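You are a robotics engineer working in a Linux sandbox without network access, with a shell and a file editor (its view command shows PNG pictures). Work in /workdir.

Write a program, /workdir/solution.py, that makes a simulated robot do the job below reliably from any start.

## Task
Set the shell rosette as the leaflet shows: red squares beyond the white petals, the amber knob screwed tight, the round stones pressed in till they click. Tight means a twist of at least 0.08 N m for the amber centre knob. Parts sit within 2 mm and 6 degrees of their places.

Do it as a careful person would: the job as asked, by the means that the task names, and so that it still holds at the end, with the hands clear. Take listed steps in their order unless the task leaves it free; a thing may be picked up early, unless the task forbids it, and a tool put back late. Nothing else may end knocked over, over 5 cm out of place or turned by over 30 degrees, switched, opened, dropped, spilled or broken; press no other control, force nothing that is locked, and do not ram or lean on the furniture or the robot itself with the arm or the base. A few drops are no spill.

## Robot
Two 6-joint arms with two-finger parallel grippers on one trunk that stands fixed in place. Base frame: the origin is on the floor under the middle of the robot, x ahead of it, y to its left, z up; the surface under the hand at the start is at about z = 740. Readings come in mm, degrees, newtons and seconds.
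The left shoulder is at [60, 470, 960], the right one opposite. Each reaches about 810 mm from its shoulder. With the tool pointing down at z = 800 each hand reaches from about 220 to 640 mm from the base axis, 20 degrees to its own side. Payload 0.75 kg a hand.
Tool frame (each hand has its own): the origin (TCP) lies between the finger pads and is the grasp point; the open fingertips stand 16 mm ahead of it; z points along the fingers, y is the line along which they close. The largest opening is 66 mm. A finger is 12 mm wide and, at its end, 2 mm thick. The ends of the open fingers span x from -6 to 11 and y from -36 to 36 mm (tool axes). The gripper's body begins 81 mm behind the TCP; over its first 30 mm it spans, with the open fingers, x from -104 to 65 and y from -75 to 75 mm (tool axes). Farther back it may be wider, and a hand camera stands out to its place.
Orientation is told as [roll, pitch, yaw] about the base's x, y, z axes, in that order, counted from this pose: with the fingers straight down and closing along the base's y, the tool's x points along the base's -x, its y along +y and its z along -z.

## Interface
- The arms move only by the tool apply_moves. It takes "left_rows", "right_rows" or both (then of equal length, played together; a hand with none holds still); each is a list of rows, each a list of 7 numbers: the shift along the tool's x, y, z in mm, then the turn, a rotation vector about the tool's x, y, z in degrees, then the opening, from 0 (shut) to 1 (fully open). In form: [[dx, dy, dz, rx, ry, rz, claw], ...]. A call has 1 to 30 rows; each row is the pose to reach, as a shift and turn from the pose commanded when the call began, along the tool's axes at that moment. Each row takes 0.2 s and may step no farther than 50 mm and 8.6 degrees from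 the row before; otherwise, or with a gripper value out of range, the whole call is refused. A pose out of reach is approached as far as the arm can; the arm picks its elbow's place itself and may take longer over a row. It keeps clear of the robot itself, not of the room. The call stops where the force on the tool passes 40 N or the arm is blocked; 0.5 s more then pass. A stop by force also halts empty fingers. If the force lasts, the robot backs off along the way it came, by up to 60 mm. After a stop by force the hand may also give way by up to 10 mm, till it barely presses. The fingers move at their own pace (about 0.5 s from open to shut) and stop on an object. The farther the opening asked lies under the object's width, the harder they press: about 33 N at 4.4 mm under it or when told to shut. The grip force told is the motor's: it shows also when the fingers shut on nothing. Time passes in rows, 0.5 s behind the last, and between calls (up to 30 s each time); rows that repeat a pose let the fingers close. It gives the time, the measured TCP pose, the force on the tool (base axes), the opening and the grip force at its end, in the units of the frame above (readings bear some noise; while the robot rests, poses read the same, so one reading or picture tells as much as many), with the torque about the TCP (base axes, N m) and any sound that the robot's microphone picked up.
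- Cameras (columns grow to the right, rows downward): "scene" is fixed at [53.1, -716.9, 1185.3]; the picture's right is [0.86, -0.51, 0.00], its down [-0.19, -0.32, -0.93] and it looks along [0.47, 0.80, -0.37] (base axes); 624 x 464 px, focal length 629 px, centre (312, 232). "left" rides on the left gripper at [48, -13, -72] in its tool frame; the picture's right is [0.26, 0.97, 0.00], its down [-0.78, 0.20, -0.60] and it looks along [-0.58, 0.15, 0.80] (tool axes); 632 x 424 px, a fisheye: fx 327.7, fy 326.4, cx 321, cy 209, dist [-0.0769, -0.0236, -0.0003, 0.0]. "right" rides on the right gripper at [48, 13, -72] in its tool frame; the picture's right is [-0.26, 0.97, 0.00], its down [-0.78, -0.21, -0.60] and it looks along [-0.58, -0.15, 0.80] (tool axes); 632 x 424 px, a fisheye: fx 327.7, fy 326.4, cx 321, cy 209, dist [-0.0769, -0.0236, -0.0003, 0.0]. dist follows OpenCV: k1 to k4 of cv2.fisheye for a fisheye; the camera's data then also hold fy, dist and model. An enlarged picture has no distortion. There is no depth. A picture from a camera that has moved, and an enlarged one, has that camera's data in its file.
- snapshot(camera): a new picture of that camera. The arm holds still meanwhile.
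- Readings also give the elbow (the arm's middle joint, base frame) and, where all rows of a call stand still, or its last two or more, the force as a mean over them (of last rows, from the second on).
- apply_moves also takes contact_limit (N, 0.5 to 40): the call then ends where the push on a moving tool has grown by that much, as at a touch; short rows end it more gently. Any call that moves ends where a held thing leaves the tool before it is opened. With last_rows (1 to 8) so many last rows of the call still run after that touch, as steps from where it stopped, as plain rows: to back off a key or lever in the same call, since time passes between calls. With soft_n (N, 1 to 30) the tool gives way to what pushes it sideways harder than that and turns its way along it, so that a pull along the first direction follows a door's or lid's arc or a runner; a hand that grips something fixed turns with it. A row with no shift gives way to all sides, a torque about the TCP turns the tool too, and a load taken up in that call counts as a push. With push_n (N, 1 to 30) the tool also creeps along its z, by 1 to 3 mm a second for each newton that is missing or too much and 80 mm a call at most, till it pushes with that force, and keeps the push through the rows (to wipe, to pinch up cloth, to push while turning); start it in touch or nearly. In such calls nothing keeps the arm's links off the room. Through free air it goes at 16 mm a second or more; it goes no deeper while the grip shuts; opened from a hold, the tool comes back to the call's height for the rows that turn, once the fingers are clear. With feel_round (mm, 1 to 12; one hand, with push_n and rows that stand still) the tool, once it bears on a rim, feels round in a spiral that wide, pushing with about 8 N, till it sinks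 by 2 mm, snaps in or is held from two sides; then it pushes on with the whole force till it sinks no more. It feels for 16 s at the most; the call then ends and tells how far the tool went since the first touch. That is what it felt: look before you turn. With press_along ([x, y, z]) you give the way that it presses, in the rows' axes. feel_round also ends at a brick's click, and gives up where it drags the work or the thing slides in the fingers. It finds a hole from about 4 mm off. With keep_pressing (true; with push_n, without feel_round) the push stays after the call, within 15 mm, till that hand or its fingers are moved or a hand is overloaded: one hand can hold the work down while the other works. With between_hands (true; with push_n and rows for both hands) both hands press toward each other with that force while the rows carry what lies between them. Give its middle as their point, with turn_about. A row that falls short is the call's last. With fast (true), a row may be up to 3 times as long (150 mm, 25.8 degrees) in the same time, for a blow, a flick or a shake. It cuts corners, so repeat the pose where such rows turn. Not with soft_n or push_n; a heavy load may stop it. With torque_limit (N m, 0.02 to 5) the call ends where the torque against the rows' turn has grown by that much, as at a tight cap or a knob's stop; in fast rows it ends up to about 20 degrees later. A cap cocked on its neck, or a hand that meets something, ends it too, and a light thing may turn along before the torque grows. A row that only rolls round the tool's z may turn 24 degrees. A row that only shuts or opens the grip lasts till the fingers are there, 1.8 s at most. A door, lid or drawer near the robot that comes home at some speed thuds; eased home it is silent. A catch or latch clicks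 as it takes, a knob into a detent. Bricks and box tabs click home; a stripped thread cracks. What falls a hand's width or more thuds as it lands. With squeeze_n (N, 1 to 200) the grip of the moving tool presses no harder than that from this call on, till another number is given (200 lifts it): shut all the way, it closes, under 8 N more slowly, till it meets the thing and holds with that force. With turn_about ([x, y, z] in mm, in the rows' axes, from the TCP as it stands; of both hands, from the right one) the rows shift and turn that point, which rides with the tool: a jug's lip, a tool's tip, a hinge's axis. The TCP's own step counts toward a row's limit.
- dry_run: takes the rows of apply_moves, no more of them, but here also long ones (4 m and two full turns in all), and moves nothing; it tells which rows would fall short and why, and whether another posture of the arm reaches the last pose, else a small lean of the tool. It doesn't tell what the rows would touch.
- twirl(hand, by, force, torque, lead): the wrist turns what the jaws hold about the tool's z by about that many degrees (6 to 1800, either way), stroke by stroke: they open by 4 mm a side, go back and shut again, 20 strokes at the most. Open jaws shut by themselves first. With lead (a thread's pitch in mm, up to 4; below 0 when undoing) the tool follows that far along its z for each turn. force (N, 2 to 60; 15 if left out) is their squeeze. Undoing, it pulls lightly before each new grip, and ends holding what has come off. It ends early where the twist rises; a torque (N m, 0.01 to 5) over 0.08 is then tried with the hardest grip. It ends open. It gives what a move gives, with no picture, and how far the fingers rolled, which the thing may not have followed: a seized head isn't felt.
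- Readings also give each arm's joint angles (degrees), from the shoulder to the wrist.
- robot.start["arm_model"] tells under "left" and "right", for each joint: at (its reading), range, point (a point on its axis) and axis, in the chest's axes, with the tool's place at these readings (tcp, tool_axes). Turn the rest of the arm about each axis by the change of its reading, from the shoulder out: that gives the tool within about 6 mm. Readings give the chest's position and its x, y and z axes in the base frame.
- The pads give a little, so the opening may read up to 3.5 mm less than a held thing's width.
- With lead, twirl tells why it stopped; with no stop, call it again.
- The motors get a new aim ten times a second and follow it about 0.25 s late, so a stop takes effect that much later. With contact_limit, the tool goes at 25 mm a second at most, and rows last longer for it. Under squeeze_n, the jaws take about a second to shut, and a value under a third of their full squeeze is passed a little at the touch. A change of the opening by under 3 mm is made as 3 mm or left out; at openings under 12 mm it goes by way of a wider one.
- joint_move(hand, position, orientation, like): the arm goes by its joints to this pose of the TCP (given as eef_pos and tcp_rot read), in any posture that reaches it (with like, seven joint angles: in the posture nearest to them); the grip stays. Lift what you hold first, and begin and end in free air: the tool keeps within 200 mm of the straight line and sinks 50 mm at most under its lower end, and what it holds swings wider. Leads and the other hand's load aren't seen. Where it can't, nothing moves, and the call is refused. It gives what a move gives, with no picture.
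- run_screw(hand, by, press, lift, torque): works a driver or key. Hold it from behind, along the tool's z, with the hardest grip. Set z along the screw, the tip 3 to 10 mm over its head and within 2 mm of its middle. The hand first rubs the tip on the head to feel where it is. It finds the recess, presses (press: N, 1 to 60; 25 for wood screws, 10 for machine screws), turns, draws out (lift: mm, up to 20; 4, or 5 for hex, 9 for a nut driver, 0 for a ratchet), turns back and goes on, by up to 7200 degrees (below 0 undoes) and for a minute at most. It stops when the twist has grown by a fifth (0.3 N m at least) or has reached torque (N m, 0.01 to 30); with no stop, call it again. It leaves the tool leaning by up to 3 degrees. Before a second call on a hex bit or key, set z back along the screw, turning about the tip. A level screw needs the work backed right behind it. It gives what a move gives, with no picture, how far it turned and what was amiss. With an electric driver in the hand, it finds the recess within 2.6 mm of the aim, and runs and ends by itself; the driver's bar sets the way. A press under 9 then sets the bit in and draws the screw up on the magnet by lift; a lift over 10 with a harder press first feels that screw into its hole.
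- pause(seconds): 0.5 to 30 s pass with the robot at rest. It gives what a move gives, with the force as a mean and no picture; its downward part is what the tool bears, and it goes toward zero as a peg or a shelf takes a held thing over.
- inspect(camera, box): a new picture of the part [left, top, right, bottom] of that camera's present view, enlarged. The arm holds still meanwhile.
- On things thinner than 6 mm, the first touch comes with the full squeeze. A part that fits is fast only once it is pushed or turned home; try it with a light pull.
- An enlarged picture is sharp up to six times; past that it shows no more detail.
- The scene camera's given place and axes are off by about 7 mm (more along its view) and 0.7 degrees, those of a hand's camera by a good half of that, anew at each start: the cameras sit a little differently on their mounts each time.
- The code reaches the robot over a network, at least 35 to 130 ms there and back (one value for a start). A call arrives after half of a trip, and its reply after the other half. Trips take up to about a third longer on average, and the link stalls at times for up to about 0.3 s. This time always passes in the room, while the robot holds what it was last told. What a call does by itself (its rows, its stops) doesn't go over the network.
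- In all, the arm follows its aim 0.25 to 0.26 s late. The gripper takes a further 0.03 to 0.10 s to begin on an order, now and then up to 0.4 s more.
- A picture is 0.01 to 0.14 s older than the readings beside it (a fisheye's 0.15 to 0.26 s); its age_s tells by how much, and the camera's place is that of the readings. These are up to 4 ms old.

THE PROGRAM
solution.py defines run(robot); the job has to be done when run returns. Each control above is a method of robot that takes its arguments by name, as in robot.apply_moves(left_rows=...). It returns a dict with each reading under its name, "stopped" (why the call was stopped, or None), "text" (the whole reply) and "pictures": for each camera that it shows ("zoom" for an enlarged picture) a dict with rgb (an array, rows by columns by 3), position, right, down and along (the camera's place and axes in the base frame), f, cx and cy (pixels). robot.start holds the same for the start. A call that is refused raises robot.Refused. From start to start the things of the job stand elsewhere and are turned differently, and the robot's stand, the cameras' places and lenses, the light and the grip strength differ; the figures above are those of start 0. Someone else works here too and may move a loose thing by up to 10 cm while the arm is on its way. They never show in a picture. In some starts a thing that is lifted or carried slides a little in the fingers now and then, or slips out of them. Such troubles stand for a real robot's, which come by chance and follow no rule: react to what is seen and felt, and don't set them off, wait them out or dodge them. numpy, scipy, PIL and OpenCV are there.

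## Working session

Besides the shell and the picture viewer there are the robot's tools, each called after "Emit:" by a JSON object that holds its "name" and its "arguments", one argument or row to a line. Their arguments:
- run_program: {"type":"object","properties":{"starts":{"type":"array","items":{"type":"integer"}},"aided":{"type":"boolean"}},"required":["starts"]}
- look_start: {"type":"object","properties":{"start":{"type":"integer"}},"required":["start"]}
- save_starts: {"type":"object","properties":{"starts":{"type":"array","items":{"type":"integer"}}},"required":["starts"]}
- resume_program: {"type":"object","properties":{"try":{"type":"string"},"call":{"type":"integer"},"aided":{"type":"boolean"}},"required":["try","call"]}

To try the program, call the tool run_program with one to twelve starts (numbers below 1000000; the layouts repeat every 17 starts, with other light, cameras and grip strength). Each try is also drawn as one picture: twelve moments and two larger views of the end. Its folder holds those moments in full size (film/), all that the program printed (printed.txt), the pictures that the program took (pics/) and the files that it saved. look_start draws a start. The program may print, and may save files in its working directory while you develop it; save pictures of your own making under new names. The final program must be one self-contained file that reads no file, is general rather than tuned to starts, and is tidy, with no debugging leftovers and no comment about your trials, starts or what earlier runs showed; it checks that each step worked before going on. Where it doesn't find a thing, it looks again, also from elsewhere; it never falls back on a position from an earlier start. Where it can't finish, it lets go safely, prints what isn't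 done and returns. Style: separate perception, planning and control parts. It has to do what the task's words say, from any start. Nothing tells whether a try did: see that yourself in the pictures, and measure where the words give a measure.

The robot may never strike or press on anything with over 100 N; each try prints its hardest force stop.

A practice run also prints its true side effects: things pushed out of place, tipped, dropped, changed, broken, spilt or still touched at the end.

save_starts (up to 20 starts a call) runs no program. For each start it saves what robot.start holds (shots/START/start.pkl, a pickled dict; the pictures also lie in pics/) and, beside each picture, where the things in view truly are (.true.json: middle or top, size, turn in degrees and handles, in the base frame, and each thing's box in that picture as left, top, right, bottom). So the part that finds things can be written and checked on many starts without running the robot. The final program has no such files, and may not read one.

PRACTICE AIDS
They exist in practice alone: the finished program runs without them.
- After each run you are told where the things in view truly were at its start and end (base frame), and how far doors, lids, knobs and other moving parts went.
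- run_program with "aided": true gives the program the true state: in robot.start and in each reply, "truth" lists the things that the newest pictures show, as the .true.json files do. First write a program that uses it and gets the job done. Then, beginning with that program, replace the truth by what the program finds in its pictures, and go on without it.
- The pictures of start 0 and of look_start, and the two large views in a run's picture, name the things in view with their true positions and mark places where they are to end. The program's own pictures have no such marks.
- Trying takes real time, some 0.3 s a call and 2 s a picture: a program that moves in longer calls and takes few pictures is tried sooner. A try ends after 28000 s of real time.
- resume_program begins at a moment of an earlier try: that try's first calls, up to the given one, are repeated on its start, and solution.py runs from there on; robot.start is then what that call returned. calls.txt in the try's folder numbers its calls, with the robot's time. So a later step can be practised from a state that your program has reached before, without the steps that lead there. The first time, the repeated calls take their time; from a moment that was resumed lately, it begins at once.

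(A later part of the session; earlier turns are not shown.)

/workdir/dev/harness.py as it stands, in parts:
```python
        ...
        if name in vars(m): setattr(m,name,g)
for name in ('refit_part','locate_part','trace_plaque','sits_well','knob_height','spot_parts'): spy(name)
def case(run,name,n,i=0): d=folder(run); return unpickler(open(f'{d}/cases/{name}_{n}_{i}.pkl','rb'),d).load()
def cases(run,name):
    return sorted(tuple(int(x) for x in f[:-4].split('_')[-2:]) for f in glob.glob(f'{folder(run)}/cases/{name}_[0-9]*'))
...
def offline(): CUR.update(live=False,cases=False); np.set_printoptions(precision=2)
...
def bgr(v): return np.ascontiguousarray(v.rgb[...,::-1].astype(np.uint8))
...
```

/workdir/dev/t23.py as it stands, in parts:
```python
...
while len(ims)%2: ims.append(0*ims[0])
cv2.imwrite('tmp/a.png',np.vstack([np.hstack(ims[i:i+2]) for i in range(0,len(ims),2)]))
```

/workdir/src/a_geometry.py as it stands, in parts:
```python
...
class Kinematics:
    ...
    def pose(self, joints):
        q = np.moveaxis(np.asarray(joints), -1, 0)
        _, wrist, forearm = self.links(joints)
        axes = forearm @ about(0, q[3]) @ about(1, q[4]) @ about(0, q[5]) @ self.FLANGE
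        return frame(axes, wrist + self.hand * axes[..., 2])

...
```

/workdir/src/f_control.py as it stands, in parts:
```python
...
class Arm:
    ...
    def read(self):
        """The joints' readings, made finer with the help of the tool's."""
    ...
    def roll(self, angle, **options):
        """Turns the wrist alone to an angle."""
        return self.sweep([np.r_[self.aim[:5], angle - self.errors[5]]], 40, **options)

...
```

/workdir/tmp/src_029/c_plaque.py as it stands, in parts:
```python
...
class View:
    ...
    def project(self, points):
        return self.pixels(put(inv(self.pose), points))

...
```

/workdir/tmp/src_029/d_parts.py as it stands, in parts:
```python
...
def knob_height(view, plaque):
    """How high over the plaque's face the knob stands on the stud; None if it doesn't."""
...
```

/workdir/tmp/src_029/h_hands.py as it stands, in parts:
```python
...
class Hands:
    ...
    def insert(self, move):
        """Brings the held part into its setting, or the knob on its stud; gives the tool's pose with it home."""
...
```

```bash
cd /workdir; cat src/f_control.py; cat src/b_models.py
```

```text
from e_planning import *
# ======================================================================================
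# Control: one arm with its hand and camera
# ======================================================================================


class Setback(Exception):
    """A step didn't work out; the bench has to be looked at again."""


class GiveUp(Exception):
    """The job can't be carried on."""


class Link:
    """The robot, its newest readings, and how many stones it has heard click in and not pop out."""

    def __init__(self, robot):
        self.robot, self.state, self.clicks = robot, robot.start, 0

    def call(self, name, **arguments):
        try:
            reply = getattr(self.robot, name)(**arguments)
        except self.robot.Refused as refusal:
            raise Setback(f"the robot refused a call: {refusal}") from None
        if "left_eef_pos" in reply:
            self.state = reply
        heard = str(reply.get("heard"))
        self.clicks += ("snap" in heard or "click" in heard) - ("pop" in heard)
        if reply.get("heard") or reply.get("stopped"): trace("!!", reply.get("heard"), (reply.get("stopped") or "")[:90])
        return reply


class Arm:
    """Moves to true poses: it undoes the joints' reading errors and leads them by their friction."""

    ALL, SHOULDER, WRIST = np.ones(6, bool), np.arange(6) == 1, np.arange(6) > 2
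    STIFFNESS = np.array([2.2, 4.6, 4.0, 0.6, 0.65, 0.2])  # N m per degree
    SHORT = np.array([0, 0.12, 0, 0.04, 0.04, 0.04])  # fine moves aim this much short, as turning back is coarse

    def __init__(self, link, name):
        start = link.robot.start
        self.link, self.name, self.side = link, name, 1 if name == "left" else -1
        self.kinematics = Kinematics(start["arm_model"][name], np.array(start["chest position"]))
        self.lens = start["pictures"][name]
        self.mount = inv(self.reading()) @ camera_pose(self.lens)
        self.errors, self.mat, self.finger_edges = np.zeros(15), None, np.zeros((2, 0, 3))
        self.opening, self.load, self.last_read = FULL_GAP, None, (None, None)
        self.sense, self.trim = np.ones(6), np.zeros((2, 6))
        self.lose_aim()

    def value(self, key):
        return self.link.state[f"{self.name}_{key}"]

    def gap(self):
        return self.value("finger_gap")

    def reading(self):
        roll, pitch, yaw = self.value("tcp_rot")
        return frame(about(2, yaw) @ about(1, pitch) @ about(0, roll) @ DOWN, self.value("eef_pos"))

    def read(self):
        """The joints' readings, made finer with the help of the tool's."""
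        if self.last_read[0] is not self.link.state:
            joints = self.kinematics.joints(self.reading())
            told = np.delete(self.value("joint angles"), 2) * np.where([1, 0, 0, 1, 0, 1], -self.side, 1)
            slopes = self.kinematics.slopes(joints)
            self.last_read = self.link.state, joints + np.linalg.solve(slopes.T @ slopes + np.eye(6), told - joints)
        return self.last_read[1]

    @property
    def eye(self):
        return nudged(self.mount, self.errors[6:12])

    def joints(self):
        return self.read() + self.errors[:6]

    def pose_at(self, joints):
        return shifted(self.kinematics.pose(joints), self.errors[12:])

    def joints_for(self, pose, least_bend=14):
        """The joints for a true pose. The elbow stays bent, as friction reads as a large force in a straight arm."""
        return self.kinematics.joints(shifted(pose, -self.errors[12:]), least_bend)

    def pose(self):
        return self.pose_at(self.joints())

    def points(self):
        """Points all over the hand and on what it holds, in the tool's frame."""
        if self.load is None:
            return hand_points(max(self.gap(), self.opening))
        return np.vstack([hand_points(self.gap()), put(inv(self.load.grasp), self.load.part.shape.corners[::5])])

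    def lead(self, joints, sense):
        """How far the aim has to stand off for the joints to arrive here, moving in that sense."""
        reach = norm((self.kinematics.links(joints)[1] - self.kinematics.shoulder)[:2])
        rising = np.array([0.14, np.interp(reach, [300, 600], [0, -0.42]), 0.07, 0.13, 0.1, 0.12])
        falling = np.array([-0.12, np.interp(reach, [150, 600], [-0.9, -3.1]), -0.65, -0.17, -0.22, -0.08])
        rising, falling = rising + self.trim[1], falling + self.trim[0]
        return (rising + falling + sense * (rising - falling)) / 2

    def lose_aim(self):
        self.aim, self.synced = self.read() + self.lead(self.read(), 0), False

    def adrift(self):
        """Whether the joints rest farther from their aim than friction explains."""
        joints = self.read()
        play = (self.lead(joints, 1) - self.lead(joints, -1)) / 2
        return (np.abs(self.aim - joints - self.lead(joints, 0)) > play + 1.3).any()

    def sync(self):
        """Tells the motors an absolute aim, so that it is known again. Only in free air."""
        self.lose_aim()
        pose = self.kinematics.pose(self.aim)
        m = pose[:3, :3] @ DOWN
        angles = np.degrees([np.arctan2(m[2, 1], m[2, 2]), -np.arcsin(m[2, 0]), np.arctan2(m[1, 0], m[0, 0])])
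        self.link.call("joint_move", hand=self.name, position=pose[:3, 3].tolist(),
                       orientation=angles.tolist(), like=self.value("joint angles"))
        self.synced = True

    def send(self, aims, **options):
        """Plays a list of joint aims, one row each; False when the robot stopped short."""
        poses = self.kinematics.pose(np.array(aims))
        while len(poses):
            steps = inv(self.kinematics.pose(self.aim)) @ poses[:30]
            rows = np.array([np.r_[step[:3, 3], rotvec(step), self.opening / FULL_GAP] for step in steps])
            rows = rows[:np.argmax(np.r_[norm(rows[:, 3:6]) > 120, True])]
            reply = self.link.call("apply_moves", **{self.name + "_rows": rows.tolist()}, **options)
            if reply["stopped"]:
                self.lose_aim()
                return False
            self.aim, poses = self.kinematics.joints(poses[len(rows) - 1]), poses[len(rows):]
        return True

    def sweep(self, aims, pace, **options):
        """Takes the aim through some joint places, in rows of at most pace mm, and rests it at the last."""
        rows = [self.aim]
        for aim in aims:
            probe = self.kinematics.pose(np.linspace(rows[-1], aim, 9))
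            moves = np.array([offset(a, b) for a, b in zip(probe, probe[1:])])
            count = np.ceil(8 * max(norm(moves[:, :3]).max() / pace, norm(moves[:, 3:]).max() / 8, 0.01))
            rows += list(np.linspace(rows[-1], aim, int(count) + 1)[1:])
        return self.send(rows[1:] + rows[-1:], **options)

    def follow(self, path, pace=40.0, moving=ALL, bias=0, **options):
        """Takes some or all of the joints through a list of true places; long moves refine their lead."""
        aims, here, run = [], self.joints(), np.zeros(6)
        idle = self.read() + self.lead(self.read(), 0)
        for goal in path:
            change = (goal - here) * moving
            self.sense = np.where(np.abs(change) > 0.02, np.sign(change), self.sense)
            run = np.where(run * self.sense > 0, run, 0) + change
            aims.append(np.where(moving, goal - self.errors[:6] + self.lead(goal, self.sense) + bias, idle))
            here = goal
        done = self.sweep(aims, pace, **options)
        if done and self.synced and not self.adrift():
            self.trim[(self.sense > 0) * 1, range(6)] += 0.3 * np.clip(here - self.joints(), -0.4, 0.4) * (np.abs(run) > 1.2)
            self.trim = np.clip(self.trim, -0.8, 0.8)
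        return done

    def glide(self, goal, pace=8.0):
        """Goes to a pose along a straight line."""
        start = self.pose()
        change = offset(start, goal)
        count = int(np.ceil(max(norm(change[:3]) / 12, norm(change[3:]) / 6, 0.01)))
        return self.follow([self.joints_for(nudged(start, change * k / count)) for k in range(1, count + 1)], pace)

    def miss(self, goal):
        """Where the fingertips are, counted from where a pose would have them."""
        return put(self.pose(), TIP) - put(goal, TIP)

    def posture_near(self, goal):
        """Joints that bring the fingertips to a goal close by, with the coarse waist and elbow at rest."""
        joints, fine, tip = self.joints(), self.SHOULDER | self.WRIST, frame(place=TIP)
        weights = np.repeat([1, 0.3], 3)
        for _ in range(2):
            slopes = weights[:, None] * self.kinematics.slopes(joints, TIP)[:, fine]
            joints[fine] += np.linalg.lstsq(slopes, weights * offset(self.pose_at(joints) @ tip, goal @ tip))[0]
        return joints

    def settle(self, goal, tolerance, leeway, rise=0.0, tries=6):
        """Lines the fingertips up so that the shoulder alone would take them to a goal, rise mm below."""
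        bias, sense = np.zeros(6), np.zeros(6)
        for attempt in range(tries + 1):
            miss, arc = self.miss(goal), self.kinematics.slopes(self.joints(), TIP)[:3, 1]
            astray = abs(miss[2] - rise) > leeway * (1 + attempt / 6)
            if not astray and norm(miss - arc * miss[2] / arc[2]) < tolerance * (1 + attempt / 10):
                trace("settled", attempt, miss - arc * miss[2] / arc[2], miss[2] - rise)
                return True
            joints = self.posture_near(goal) + self.SHOULDER * rise / arc[2]
            moving = self.WRIST | self.SHOULDER * astray
            before, sense = sense, np.where(moving, np.sign(joints - self.joints()), sense)
            bias = np.where(sense == before, bias, -self.SHORT * sense)
            if attempt == tries or not self.follow([joints], 8, moving, bias):
                trace("unsettled", miss - arc * miss[2] / arc[2], miss[2] - rise)
                return False
            bias += 0.7 * moving * np.clip(joints - self.joints(), -0.3, 0.3)

    def lower(self, depth):
        """Lowers the fingertips with the shoulder alone, till they touch or are that much deeper."""
        joints = self.joints()
        return self.follow([joints - self.SHOULDER * depth / self.kinematics.slopes(joints, TIP)[2, 1]], 4, self.SHOULDER)

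    def push(self, force):
        """Bears on what the fingertips touch with about this force, in newtons along the base's axes."""
        torques = np.degrees(self.kinematics.slopes(self.read(), TIP)[:3].T @ force) / 1000
        sense = np.clip(3 * torques / self.STIFFNESS, -1, 1)
        aim = self.read() + self.lead(self.read(), sense) + torques / self.STIFFNESS
        return self.sweep([np.r_[aim[:5], self.aim[5]]], 5)

    def bear_down(self, goal, force):
        """Pushes down, and a little sideways toward a goal."""
        return self.push(np.r_[np.clip(-1.3 * self.miss(goal)[:2], -1 - force / 4, 1 + force / 4), -force])

    def roll(self, angle, **options):
        """Turns the wrist alone to an angle."""
        return self.sweep([np.r_[self.aim[:5], angle - self.errors[5]]], 40, **options)

    def grip(self, opening):
        self.opening = min(opening, FULL_GAP)
        return self.send([self.aim] * 4)

    def lens_pixels(self, points):
        """Places of base frame points in the hand camera's fisheye picture."""
        local = put(inv(self.pose() @ self.eye), points)
        radius = norm(local[..., :2]) + 1e-9
        angle = np.minimum(np.arctan2(radius, local[..., 2]), 1.3)
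        bent = angle * np.polyval(np.r_[self.lens["dist"][::-1], 1], angle ** 2)
        scale = np.array([self.lens["f"], self.lens["fy"]])
        return [self.lens["cx"], self.lens["cy"]] + scale * local[..., :2] * (bent / radius)[..., None]

    def look(self, points=None, margin=10):
        """An enlarged picture that holds the given points, or the camera's widest plain view."""
        height, width = self.lens["rgb"].shape[:2]
        low, high = np.array([width - height, 0]) / 2, np.array([width + height, 2 * height]) / 2
        if points is not None:
            pixels = self.lens_pixels(points)
            side = np.clip(np.ptp(pixels, axis=0).max() + 2 * margin, 100, height)
            low = np.clip((pixels.min(0) + pixels.max(0) - side) / 2, [70, 0], [width - 70 - side, height - side])
            high = low + side
        box = [int(round(v)) for v in (*low, *high)]
        return View(self.link.call("inspect", camera=self.name, box=box)["pictures"]["zoom"], self)
from a_geometry import *
# ======================================================================================
# The kit: shapes of the plaque and of the parts
# ======================================================================================

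TABLE_Z, MAT_Z, RIM_Z = 740.0, 750.0, 775.0
RIM_HEIGHT, STUD_HEIGHT, PLAQUE_RADIUS, KNOB_WIDTH = 5.0, 9.0, 105.0, 27.84
LEAFLET_HALF, LEAFLET_HEIGHT, LEAFLET_SLOPE = 210.0, 280.0, 70.0
ROUND_ORBIT, SQUARE_ORBIT = 76.0, 82.0
PETAL_RIM = [18.229, 43.967, 4.489, -1.246, -0.202, 0.361, -0.084, -0.075, 0.095, -0.012,
             -0.034, 0.027, -0.007, -0.015]


def supported(support, phi):
    """Points and normals of a convex outline in given directions, from its support function's series."""
    order = np.arange(len(support))
    normals = np.c_[np.cos(phi), np.sin(phi), 0 * phi]
    reach = np.cos(np.outer(phi, order)) @ support
    slide = -(np.sin(np.outer(phi, order)) * order) @ support
    return normals * reach[:, None] + np.cross(EZ, normals) * slide[:, None], normals


def outline(support, count):
    """The same at evenly spaced places."""
    phi = np.linspace(0, 2 * np.pi, 361)
    length = np.r_[0, np.cumsum(norm(np.diff(supported(support, phi)[0], axis=0)))]
    return supported(support, np.interp(np.linspace(0, length[-1], count, endpoint=False), length, phi))


def rim_edges():
    """Points and normals on the outer top edges of the 18 settings, in the plaque's frame."""
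    normals = np.repeat(about(2, 45 + 90 * np.arange(4))[..., 0], 6, 0)
    along = np.tile(np.linspace(-7.5, 7.5, 6), 4)[:, None] * np.cross(EZ, normals)
    shapes = [(30, *outline([12.96, ROUND_ORBIT], 28)), (0, *outline(PETAL_RIM, 40)),
              (0, SQUARE_ORBIT * EX + 11.49 * normals + along, normals)]
    turned = [[values @ about(2, first + 60 * k).T for values in shape]
              for first, *shape in shapes for k in range(6)]
    return [np.vstack(values) for values in zip(*turned)]


RIM, RIM_NORMALS = rim_edges()


def lofted(ring, layers, middle=0.0):
    """Corners of a body made of copies of one ring; a layer is a height, an inset and a scale."""
    points, normals = ring
    return np.vstack([(points - inset * normals - middle * EX) * scale + [middle, 0, height]
                      for height, inset, scale in layers])


def domed(bevel, wall, top, fullness, cap=1.0):
    """Layers of a bevelled wall with a dome on it."""
    dome = np.radians([8, 22, 38, 54, 70, 85])
    return [(0, bevel, 1), (bevel, 0, 1), (wall, 0, 1),
            *zip(wall + (top - wall) * np.sin(dome), 0 * dome, cap * np.cos(dome) ** fullness)]


def square_ring(half, corner):
    normals = about(2, np.add.outer(90 * np.arange(4), [0, 30, 60, 90]).ravel())[..., 0]
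    centres = np.repeat(about(2, 45 + 90 * np.arange(4))[..., 0], 4, 0) * (half - corner) * 2 ** 0.5
    return centres + corner * normals, normals


def petal_ring():
    phi = np.r_[np.arange(0, 91, 11.25), np.arange(96.5, 123, 6.5), 132, 146, 162]
    return supported(np.r_[PETAL_RIM[0] - 2.55, 0, PETAL_RIM[2:]], np.radians(np.r_[phi, 180, -phi[:0:-1]]))


class Shape:
    """A kind of part: a convex body standing on the origin, its symmetry and the ways it can rest."""

    def __init__(self, name, corners, folds, waist, flanks):
        self.name, self.corners, self.folds, self.waist = name, corners, folds, waist
        self.height = corners[:, 2].max()
        self.middle = np.array([0, 0, 0.45 * self.height])
        self.radius = norm(corners - self.middle).max()
        turn, slope = grid(np.arange(0, 360, 15), [-30, 0, 30, 60])
        self.normals = np.vstack([(about(2, turn) @ about(1, -slope))[..., 0], EZ, -EZ])
        self.levels = (self.normals @ corners.T).max(1)
        self.twins = frame(about(2, np.arange(folds) * 360 / folds))
        self.rests = np.array([self.resting(axes) for axes in
                               [np.eye(3), about(1, 180), *about(1, 90) @ about(2, -np.array(flanks))]])

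    def resting(self, axes):
        """The pose with these axes that touches the level of the origin, with its middle above it."""
        return frame(axes, np.r_[-(axes @ self.middle)[:2], -(self.corners @ axes[2]).min()])

    def distance(self, points):
        """About how far points in the part's frame lie outside it."""
        return (points @ self.normals.T - self.levels).max(-1)

    def lean(self, pose):
        """By how much a pose leans against the nearest way of resting."""
        ups = self.rests[:, 2, :3] @ self.twins[:, :3, :3]
        return angle_between(ups, pose[2, :3]).min()

    def upheld(self, pose):
        """The pose of a round part turned about its own axis till its y is level; others unchanged."""
        return pose @ frame(about(2, heading(pose[2, :3]))) if self.folds > 4 else pose

    def apart(self, pose, other):
        """How far the part's surface lies apart in two poses."""
        return self.distance(put(inv(pose) @ other, self.corners)).max()


STONE = domed(1.2, 10.7, 15, 0.7)
PETAL = Shape("petal", lofted(petal_ring(), STONE, -1), 1, 6.5, [-93, 93, -108.5, 108.5])
ROUND = Shape("round stone", lofted(outline([10.47], 32), STONE), 24, 6.5, [0])
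SQUARE = Shape("square", lofted(square_ring(8.95, 2), STONE), 4, 6.5, [0])
KNOB = Shape("knob", lofted(outline([KNOB_WIDTH / 2], 32), domed(1.8, 19.3, 29.2, 1, 0.915)), 24, 11, [0])
SHAPES = {"amber": KNOB, "white": PETAL, "pink": PETAL, "teal": ROUND, "red": SQUARE, "blue": SQUARE}


def seats(colour):
    """Poses in the plaque's frame that the parts of one colour are to end in."""
    shape = SHAPES[colour]
    orbit = {PETAL: PETAL_RIM[1], ROUND: ROUND_ORBIT, SQUARE: SQUARE_ORBIT, KNOB: 0}[shape]
    turns = {"amber": [0], "white": [0, 120, 240], "pink": [60, 180, 300], "teal": range(30, 360, 60),
             "red": [0, 120, 240], "blue": [60, 180, 300]}[colour]
    return frame(about(2, np.array(turns))) @ frame(about(2, 45 * (shape is SQUARE)), [orbit, 0, -RIM_HEIGHT])


def section(z, x_low, x_high, y_low, y_high):
    return np.array([[x, y, z] for x in (x_low, x_high) for y in (y_low, y_high)], float)


FULL_GAP, TIP = 66.0, np.array([3.5, 0, 16])
# One finger in the tool's frame, with y counted outward from half the opening.
FINGER_END = np.vstack([section(16, -1.46, 8.46, -0.16, 1.82), section(-20, -15.3, 17.4, 3.86, 3.86),
                        section(-20, -12, 14.9, 19.3, 19.3)])
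FINGER_PIECES = [np.vstack([section(16.3, -1.9, 8.9, -0.5, 2.3), section(-28, -19, 20, 4.4, 24)]),
                 np.vstack([section(-28, -19, 20, 4.4, 24), section(-48, -25, 25, 5, 38)]),
                 np.vstack([section(-48, -25, 25, 5, 38), section(-72, -25, 25, 5, 38)])]
FINGER_POINTS = np.array([[np.interp(z, [-48, 16], x), np.interp(z, [-48, 16], y), z]
                          for z in (16, 11, 4, -6, -22, -48)
                          for x in ([-25, -1.5], [0, 3.5], [25, 8.5]) for y in ([6, -0.2], [35, 1.9])])
HAND_POINTS = np.vstack([np.transpose(grid([-30, 35], [-75, -38, 0, 38, 75], [-81])),
                         np.transpose(grid([38, 66], [-28, 0, 28], [-60, -90])),
                         np.transpose(grid([-104, -70], [-25, 0, 25], [-81])),
                         np.transpose(grid([-115, 45], [-35, 35], [-125])),
                         np.transpose(grid([-40, 40], [-40, 40], [-210]))])


def hand_points(gap):
    """Points all over the hand, in the tool's frame; those of the fingers come first."""
    finger = FINGER_POINTS + EY * gap / 2
    return np.vstack([finger, finger * [1, -1, 1], HAND_POINTS])
```

```bash
cd /workdir; cat > dev/t24.py <<'EOF'
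"""knob's surface unrolled: angle across, dome top to wall foot down"""
from harness import *
globals().update({k:v for k,v in M.items() if not k.startswith('__')})
offline(); ims=[]
for spec in sys.argv[1:]:
    run,ns=spec.split(':')
    for n in (map(int,ns.split(',')) if ns else [c[0] for c in cases(run,'knob_height')]):
        (v,plaque),_=case(run,'knob_height',n); im=bgr(v); h=knob_height(v,plaque)
        cam=put(inv(plaque),v.pose[:3,3]); a0=np.degrees(np.arctan2(cam[1],cam[0]))
        th=np.radians(np.linspace(85,0,100)); r=np.r_[12.7*np.cos(th),np.full(120,13.3)]; z=np.r_[19.3+9.9*np.sin(th),np.linspace(19.3,3,120)]-5+0.8
        ang=np.radians(a0+np.arange(-110,110,0.2))
        P=np.stack([r[:,None]*np.cos(ang),r[:,None]*np.sin(ang),z[:,None]+0*ang],-1)
        px=v.project(put(plaque,P.reshape(-1,3))).reshape(*P.shape[:2],2).astype(np.float32)
        u=cv2.remap(im,px[...,0],px[...,1],cv2.INTER_CUBIC).astype(np.float32)
        g=u.mean(2); g=np.clip(128+6*(cv2.GaussianBlur(g,(0,0),2)-cv2.GaussianBlur(g,(0,0),30)),0,255).astype(np.uint8)
        g[:,::100][-10:]=255
        print(n,h,a0); ims.append(g)
cv2.imwrite('tmp/a.png',np.vstack(ims))
EOF
python3 dev/t24.py 033_start25:
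```

```text
   0 knob [0.1 0.1 0.8] 0.47
258 0.8445450412509672 141.5753735609724
   0 knob [0.1 0.0 0.7] 0.54
298 0.6562003320927943 140.33654678733456
   0 knob [0.2 0.0 0.5] 0.52
347 0.5126882469699012 140.75777144459443
   0 knob [-0.1 0.1 1.2] 0.51
387 1.16428333813883 140.20953710234826
```

View /workdir/tmp/a.png

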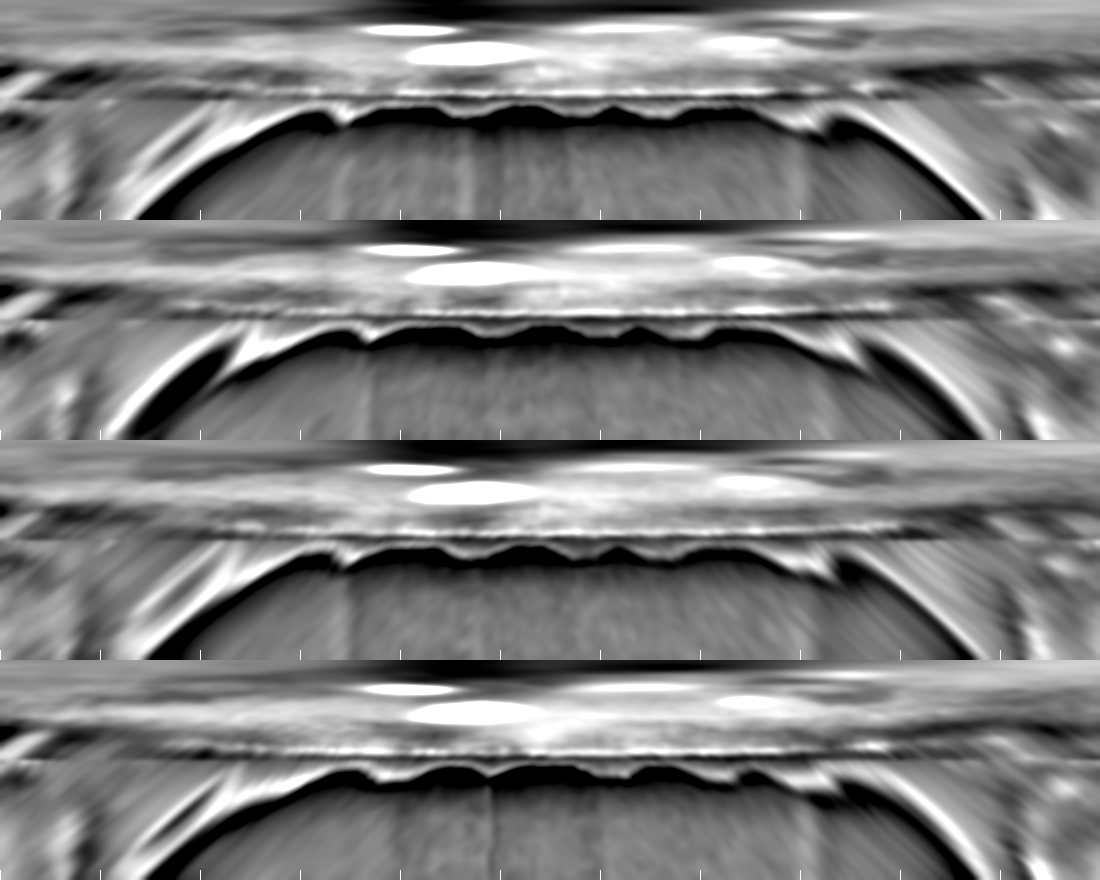

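```bash
cd /workdir; cat > dev/t25.py <<'EOF'
"""knob's dome from above, contrast raised"""
from harness import *
globals().update({k:v for k,v in M.items() if not k.startswith('__')})
offline(); ims=[]; pol=[]
for spec in sys.argv[1:]:
    run,ns=spec.split(':')
    for n in (map(int,ns.split(',')) if ns else [c[0] for c in cases(run,'knob_height')]):
        (v,plaque),_=case(run,'knob_height',n); im=bgr(v); h=knob_height(v,plaque) or 0
        def samp(x,y):
            r=np.hypot(x,y); z=19.3+9.9*np.sqrt(np.clip(1-(r/12.7)**2,0,1))-5+h
            P=np.stack([x,y,z],-1); px=v.project(put(plaque,P.reshape(-1,3))).reshape(*P.shape[:2],2).astype(np.float32)
            return cv2.remap(im,px[...,0],px[...,1],cv2.INTER_CUBIC).astype(np.float32)
        x,y=np.meshgrid(np.linspace(-16,16,500),np.linspace(16,-16,500)); u=samp(x,y)
        g=np.log(u[...,1]+5); g=np.clip(128+1200*(cv2.GaussianBlur(g,(0,0),3)-cv2.GaussianBlur(g,(0,0),25)),0,255).astype(np.uint8); ims.append(g)
        a,r=np.meshgrid(np.radians(np.arange(0,360,0.5)),np.linspace(3,11,80)); u=samp(r*np.cos(a),r*np.sin(a)); g=np.log(u[...,1]+5)
        g=cv2.GaussianBlur(g,(0,0),2)-cv2.GaussianBlur(g,(0,0),20); pol.append(np.clip(g,-0.04,0.04))
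for a,b in zip(pol,pol[1:]):
    c=[np.corrcoef(a.ravel(),np.roll(b,-k,1).ravel())[0,1] for k in range(-100,101,4)]; print(np.round(c,2))
while len(ims)%2: ims.append(0*ims[0])
cv2.imwrite('tmp/a.png',np.vstack([np.hstack(ims[i:i+2]) for i in range(0,len(ims),2)]))
EOF
python3 dev/t25.py 033_start25:
```

```text
   0 knob [0.1 0.1 0.8] 0.47
   0 knob [0.1 0.0 0.7] 0.54
   0 knob [0.2 0.0 0.5] 0.52
   0 knob [-0.1 0.1 1.2] 0.51
[0.09 0.1  0.11 0.11 0.12 0.12 0.13 0.14 0.15 0.16 0.17 0.18 0.2  0.22 0.25 0.29 0.33 0.38 0.42 0.46 0.51 0.58 0.65 0.72 0.79 0.83 0.83 0.8  0.73 0.66 0.59 0.53 0.48
 0.42 0.38 0.34 0.31 0.29 0.26 0.24 0.21 0.2  0.18 0.16 0.14 0.13 0.12 0.12 0.12 0.11 0.11]
[0.15 0.16 0.16 0.17 0.17 0.18 0.19 0.2  0.21 0.22 0.24 0.25 0.27 0.29 0.32 0.34 0.38 0.41 0.46 0.51 0.58 0.66 0.73 0.79 0.83 0.83 0.79 0.73 0.66 0.6  0.55 0.5  0.45
 0.4  0.36 0.32 0.29 0.27 0.26 0.26 0.25 0.25 0.24 0.24 0.24 0.23 0.22 0.21 0.2  0.19 0.19]
[0.18 0.19 0.2  0.21 0.22 0.22 0.23 0.23 0.25 0.26 0.26 0.27 0.26 0.25 0.25 0.25 0.27 0.3  0.33 0.37 0.41 0.45 0.49 0.52 0.56 0.58 0.57 0.55 0.51 0.48 0.45 0.42 0.4
 0.38 0.37 0.36 0.36 0.37 0.37 0.37 0.37 0.36 0.34 0.32 0.3  0.28 0.26 0.25 0.24 0.23 0.21]
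```

View /workdir/tmp/a.png

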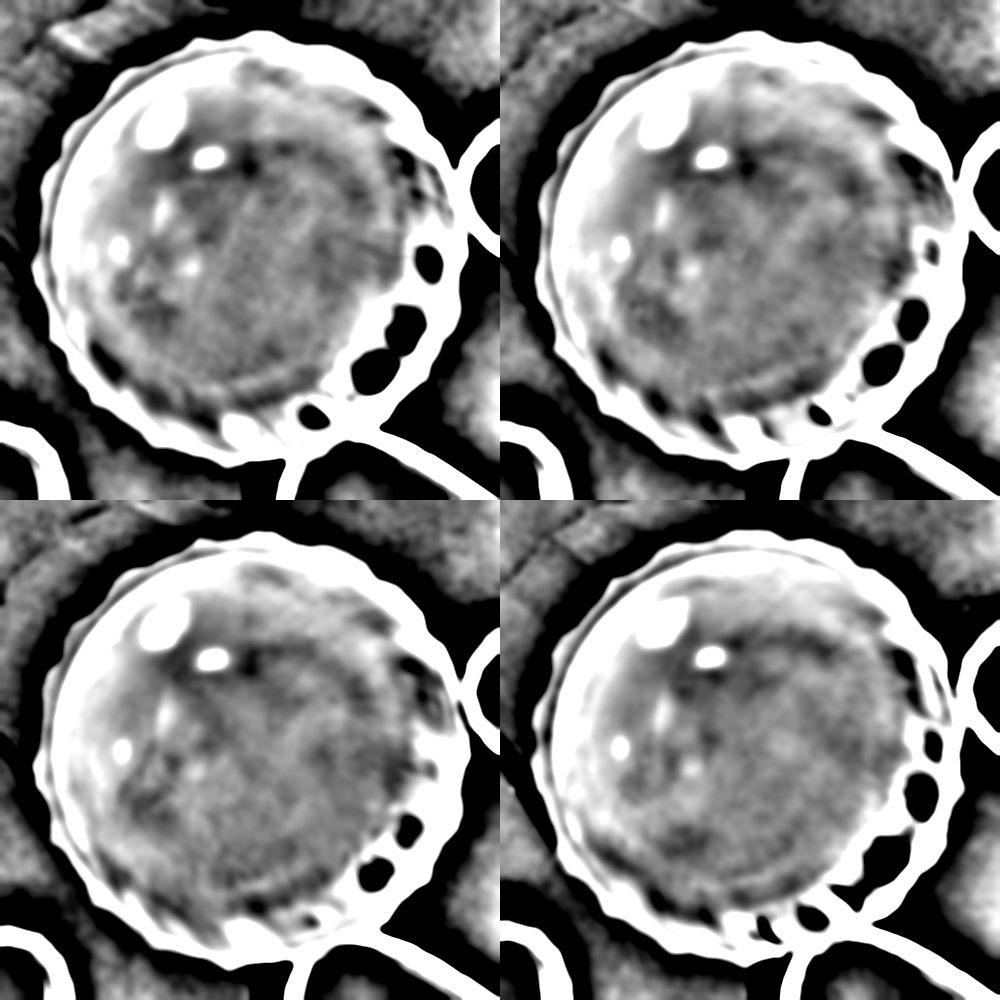

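```bash
cd /workdir; for d in runs/029_*; do echo $d $(grep -h " tighten " $d/trace.txt | awk '{printf "%s:%d ", $1,$4}') '|' $(grep -h " stroke " $d/trace.txt | tail -2 | awk '{printf "%s:%d ", $3,$4}') '|' $(grep -h " knob " $d/trace.txt | awk '{printf "%s ", $5}'); done; python3 - <<'EOF'
import pickle,glob
import sys; sys.path.insert(0,'/workdir/dev')
print(open('/workdir/dev/rec.py').read())
EOF
```

```text
runs/029_start17 261:220 262:260 | 51.71:30 140.34:-160 | 5.5] 5.2] 4.2] 3.1] 2.4] 1.4] 0.5]
runs/029_start18 329:290 330:270 | 52.00:0 155.01:-30 | 6.2] 5.2] 4.4] 3.7] 2.2] 1.5] 0.6]
runs/029_start19 322:90 323:150 324:260 325:300 | 51.76:-10 147.80:-180 | knob knob 5.8] 5.4] 3.9] 3.4] 2.7] 1.6] 0.9]
runs/029_start20 256:180 257:240 258:260 | 51.72:110 147.13:-190 | 5.6] 5.1] 4.1] 2.9] 2.2] 1.7] 0.7]
runs/029_start21 302:120 303:150 304:220 305:360 | 51.69:90 144.13:-170 | 5.9] 5.1] 4.5] 3.7] 2.2] 1.9] 0.8]
runs/029_start23 241:140 242:210 243:270 | 51.68:20 143.02:-140 | 5.9] 5.2] 4.4] 3.2] 2.4] 1.8] 0.9]
runs/029_start25 249:80 250:180 251:250 252:230 | 51.75:30 145.71:-190 | 5.8] 4.8] 4.2] 3.2] 2.7] 1.8] 0.6]
runs/029_start26 283:190 284:130 285:190 286:350 287:440 | 51.58:70 144.53:-170 | 5.5] 5.3] 3.8] 3.6] 2.4] 1.7] 0.4]
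runs/029_start27 245:30 246:110 247:140 248:220 249:260 | 51.43:60 150.32:-170 | 5.5] 4.8] 4.1] 3.0] 2.4] 1.4] 0.4]
runs/029_start29 359:70 360:170 361:200 362:270 | 51.45:30 146.16:-150 | 5.8] 5.1] 4.6] 3.6] 2.8] 1.7] 0.8]
runs/029_start30 264:200 265:160 266:260 | 51.75:10 143.84:-210 | 5.7] 4.9] 4.2] 3.2] 2.4] 1.6] 0.8]
runs/029_start31 253:100 254:170 255:220 256:280 | 51.45:110 147.84:-160 | 5.5] 5.1] 4.4] 3.3] 2.3] 2.0] 0.5]
"""dev harness: records all calls; zoom pictures go to v/<call>.png"""
import pickle, numpy as np, time, os, cv2
def slim(r,n,folder='v'):
    r=dict(r); pics=r.pop('pictures',{})
    if 'zoom' in pics:
        os.makedirs(folder,exist_ok=True); z=dict(pics['zoom'])
        cv2.imwrite(f'{folder}/{n}.png',z.pop('rgb')[...,::-1],[cv2.IMWRITE_PNG_COMPRESSION,1]); r['pictures']={'zoom':z}
    return r
class Rec:
    def __init__(s,robot,base=0):
        s.__dict__.update(r=robot,start=robot.start,Refused=robot.Refused,log={},notes=[],t0=time.time(),n=base)
    def __getattr__(s,n):
        f=getattr(s.r,n)
        def g(**kw):
            r=f(**kw); s.n+=1; s.log[s.n]=(n,kw,slim(r,s.n)); return r
        return g
    def note(s,tag,**kw): s.notes.append((s.n,tag,kw))
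    def save(s): pickle.dump((s.log,s.notes),open('log.pkl','wb'))
class Replay:
    """gives the logged replies of a run, from call n on"""
    class Refused(Exception): pass
    def __init__(s,folder,n):
        s.__dict__.update(folder=folder,n=n,log=pickle.load(open(folder+'/log.pkl','rb'))[0],start={})
    def note(s,*a,**k): pass
    def __getattr__(s,name):
        def g(**kw):
            s.n+=1; n,k,r=s.log[s.n]; assert n==name,(s.n,n,name)
            if 'pictures' in r: r=dict(r,pictures={'zoom':dict(r['pictures']['zoom'],rgb=cv2.imread(f'{s.folder}/v/{s.n}.png')[...,::-1])})
            return r
        return g
```

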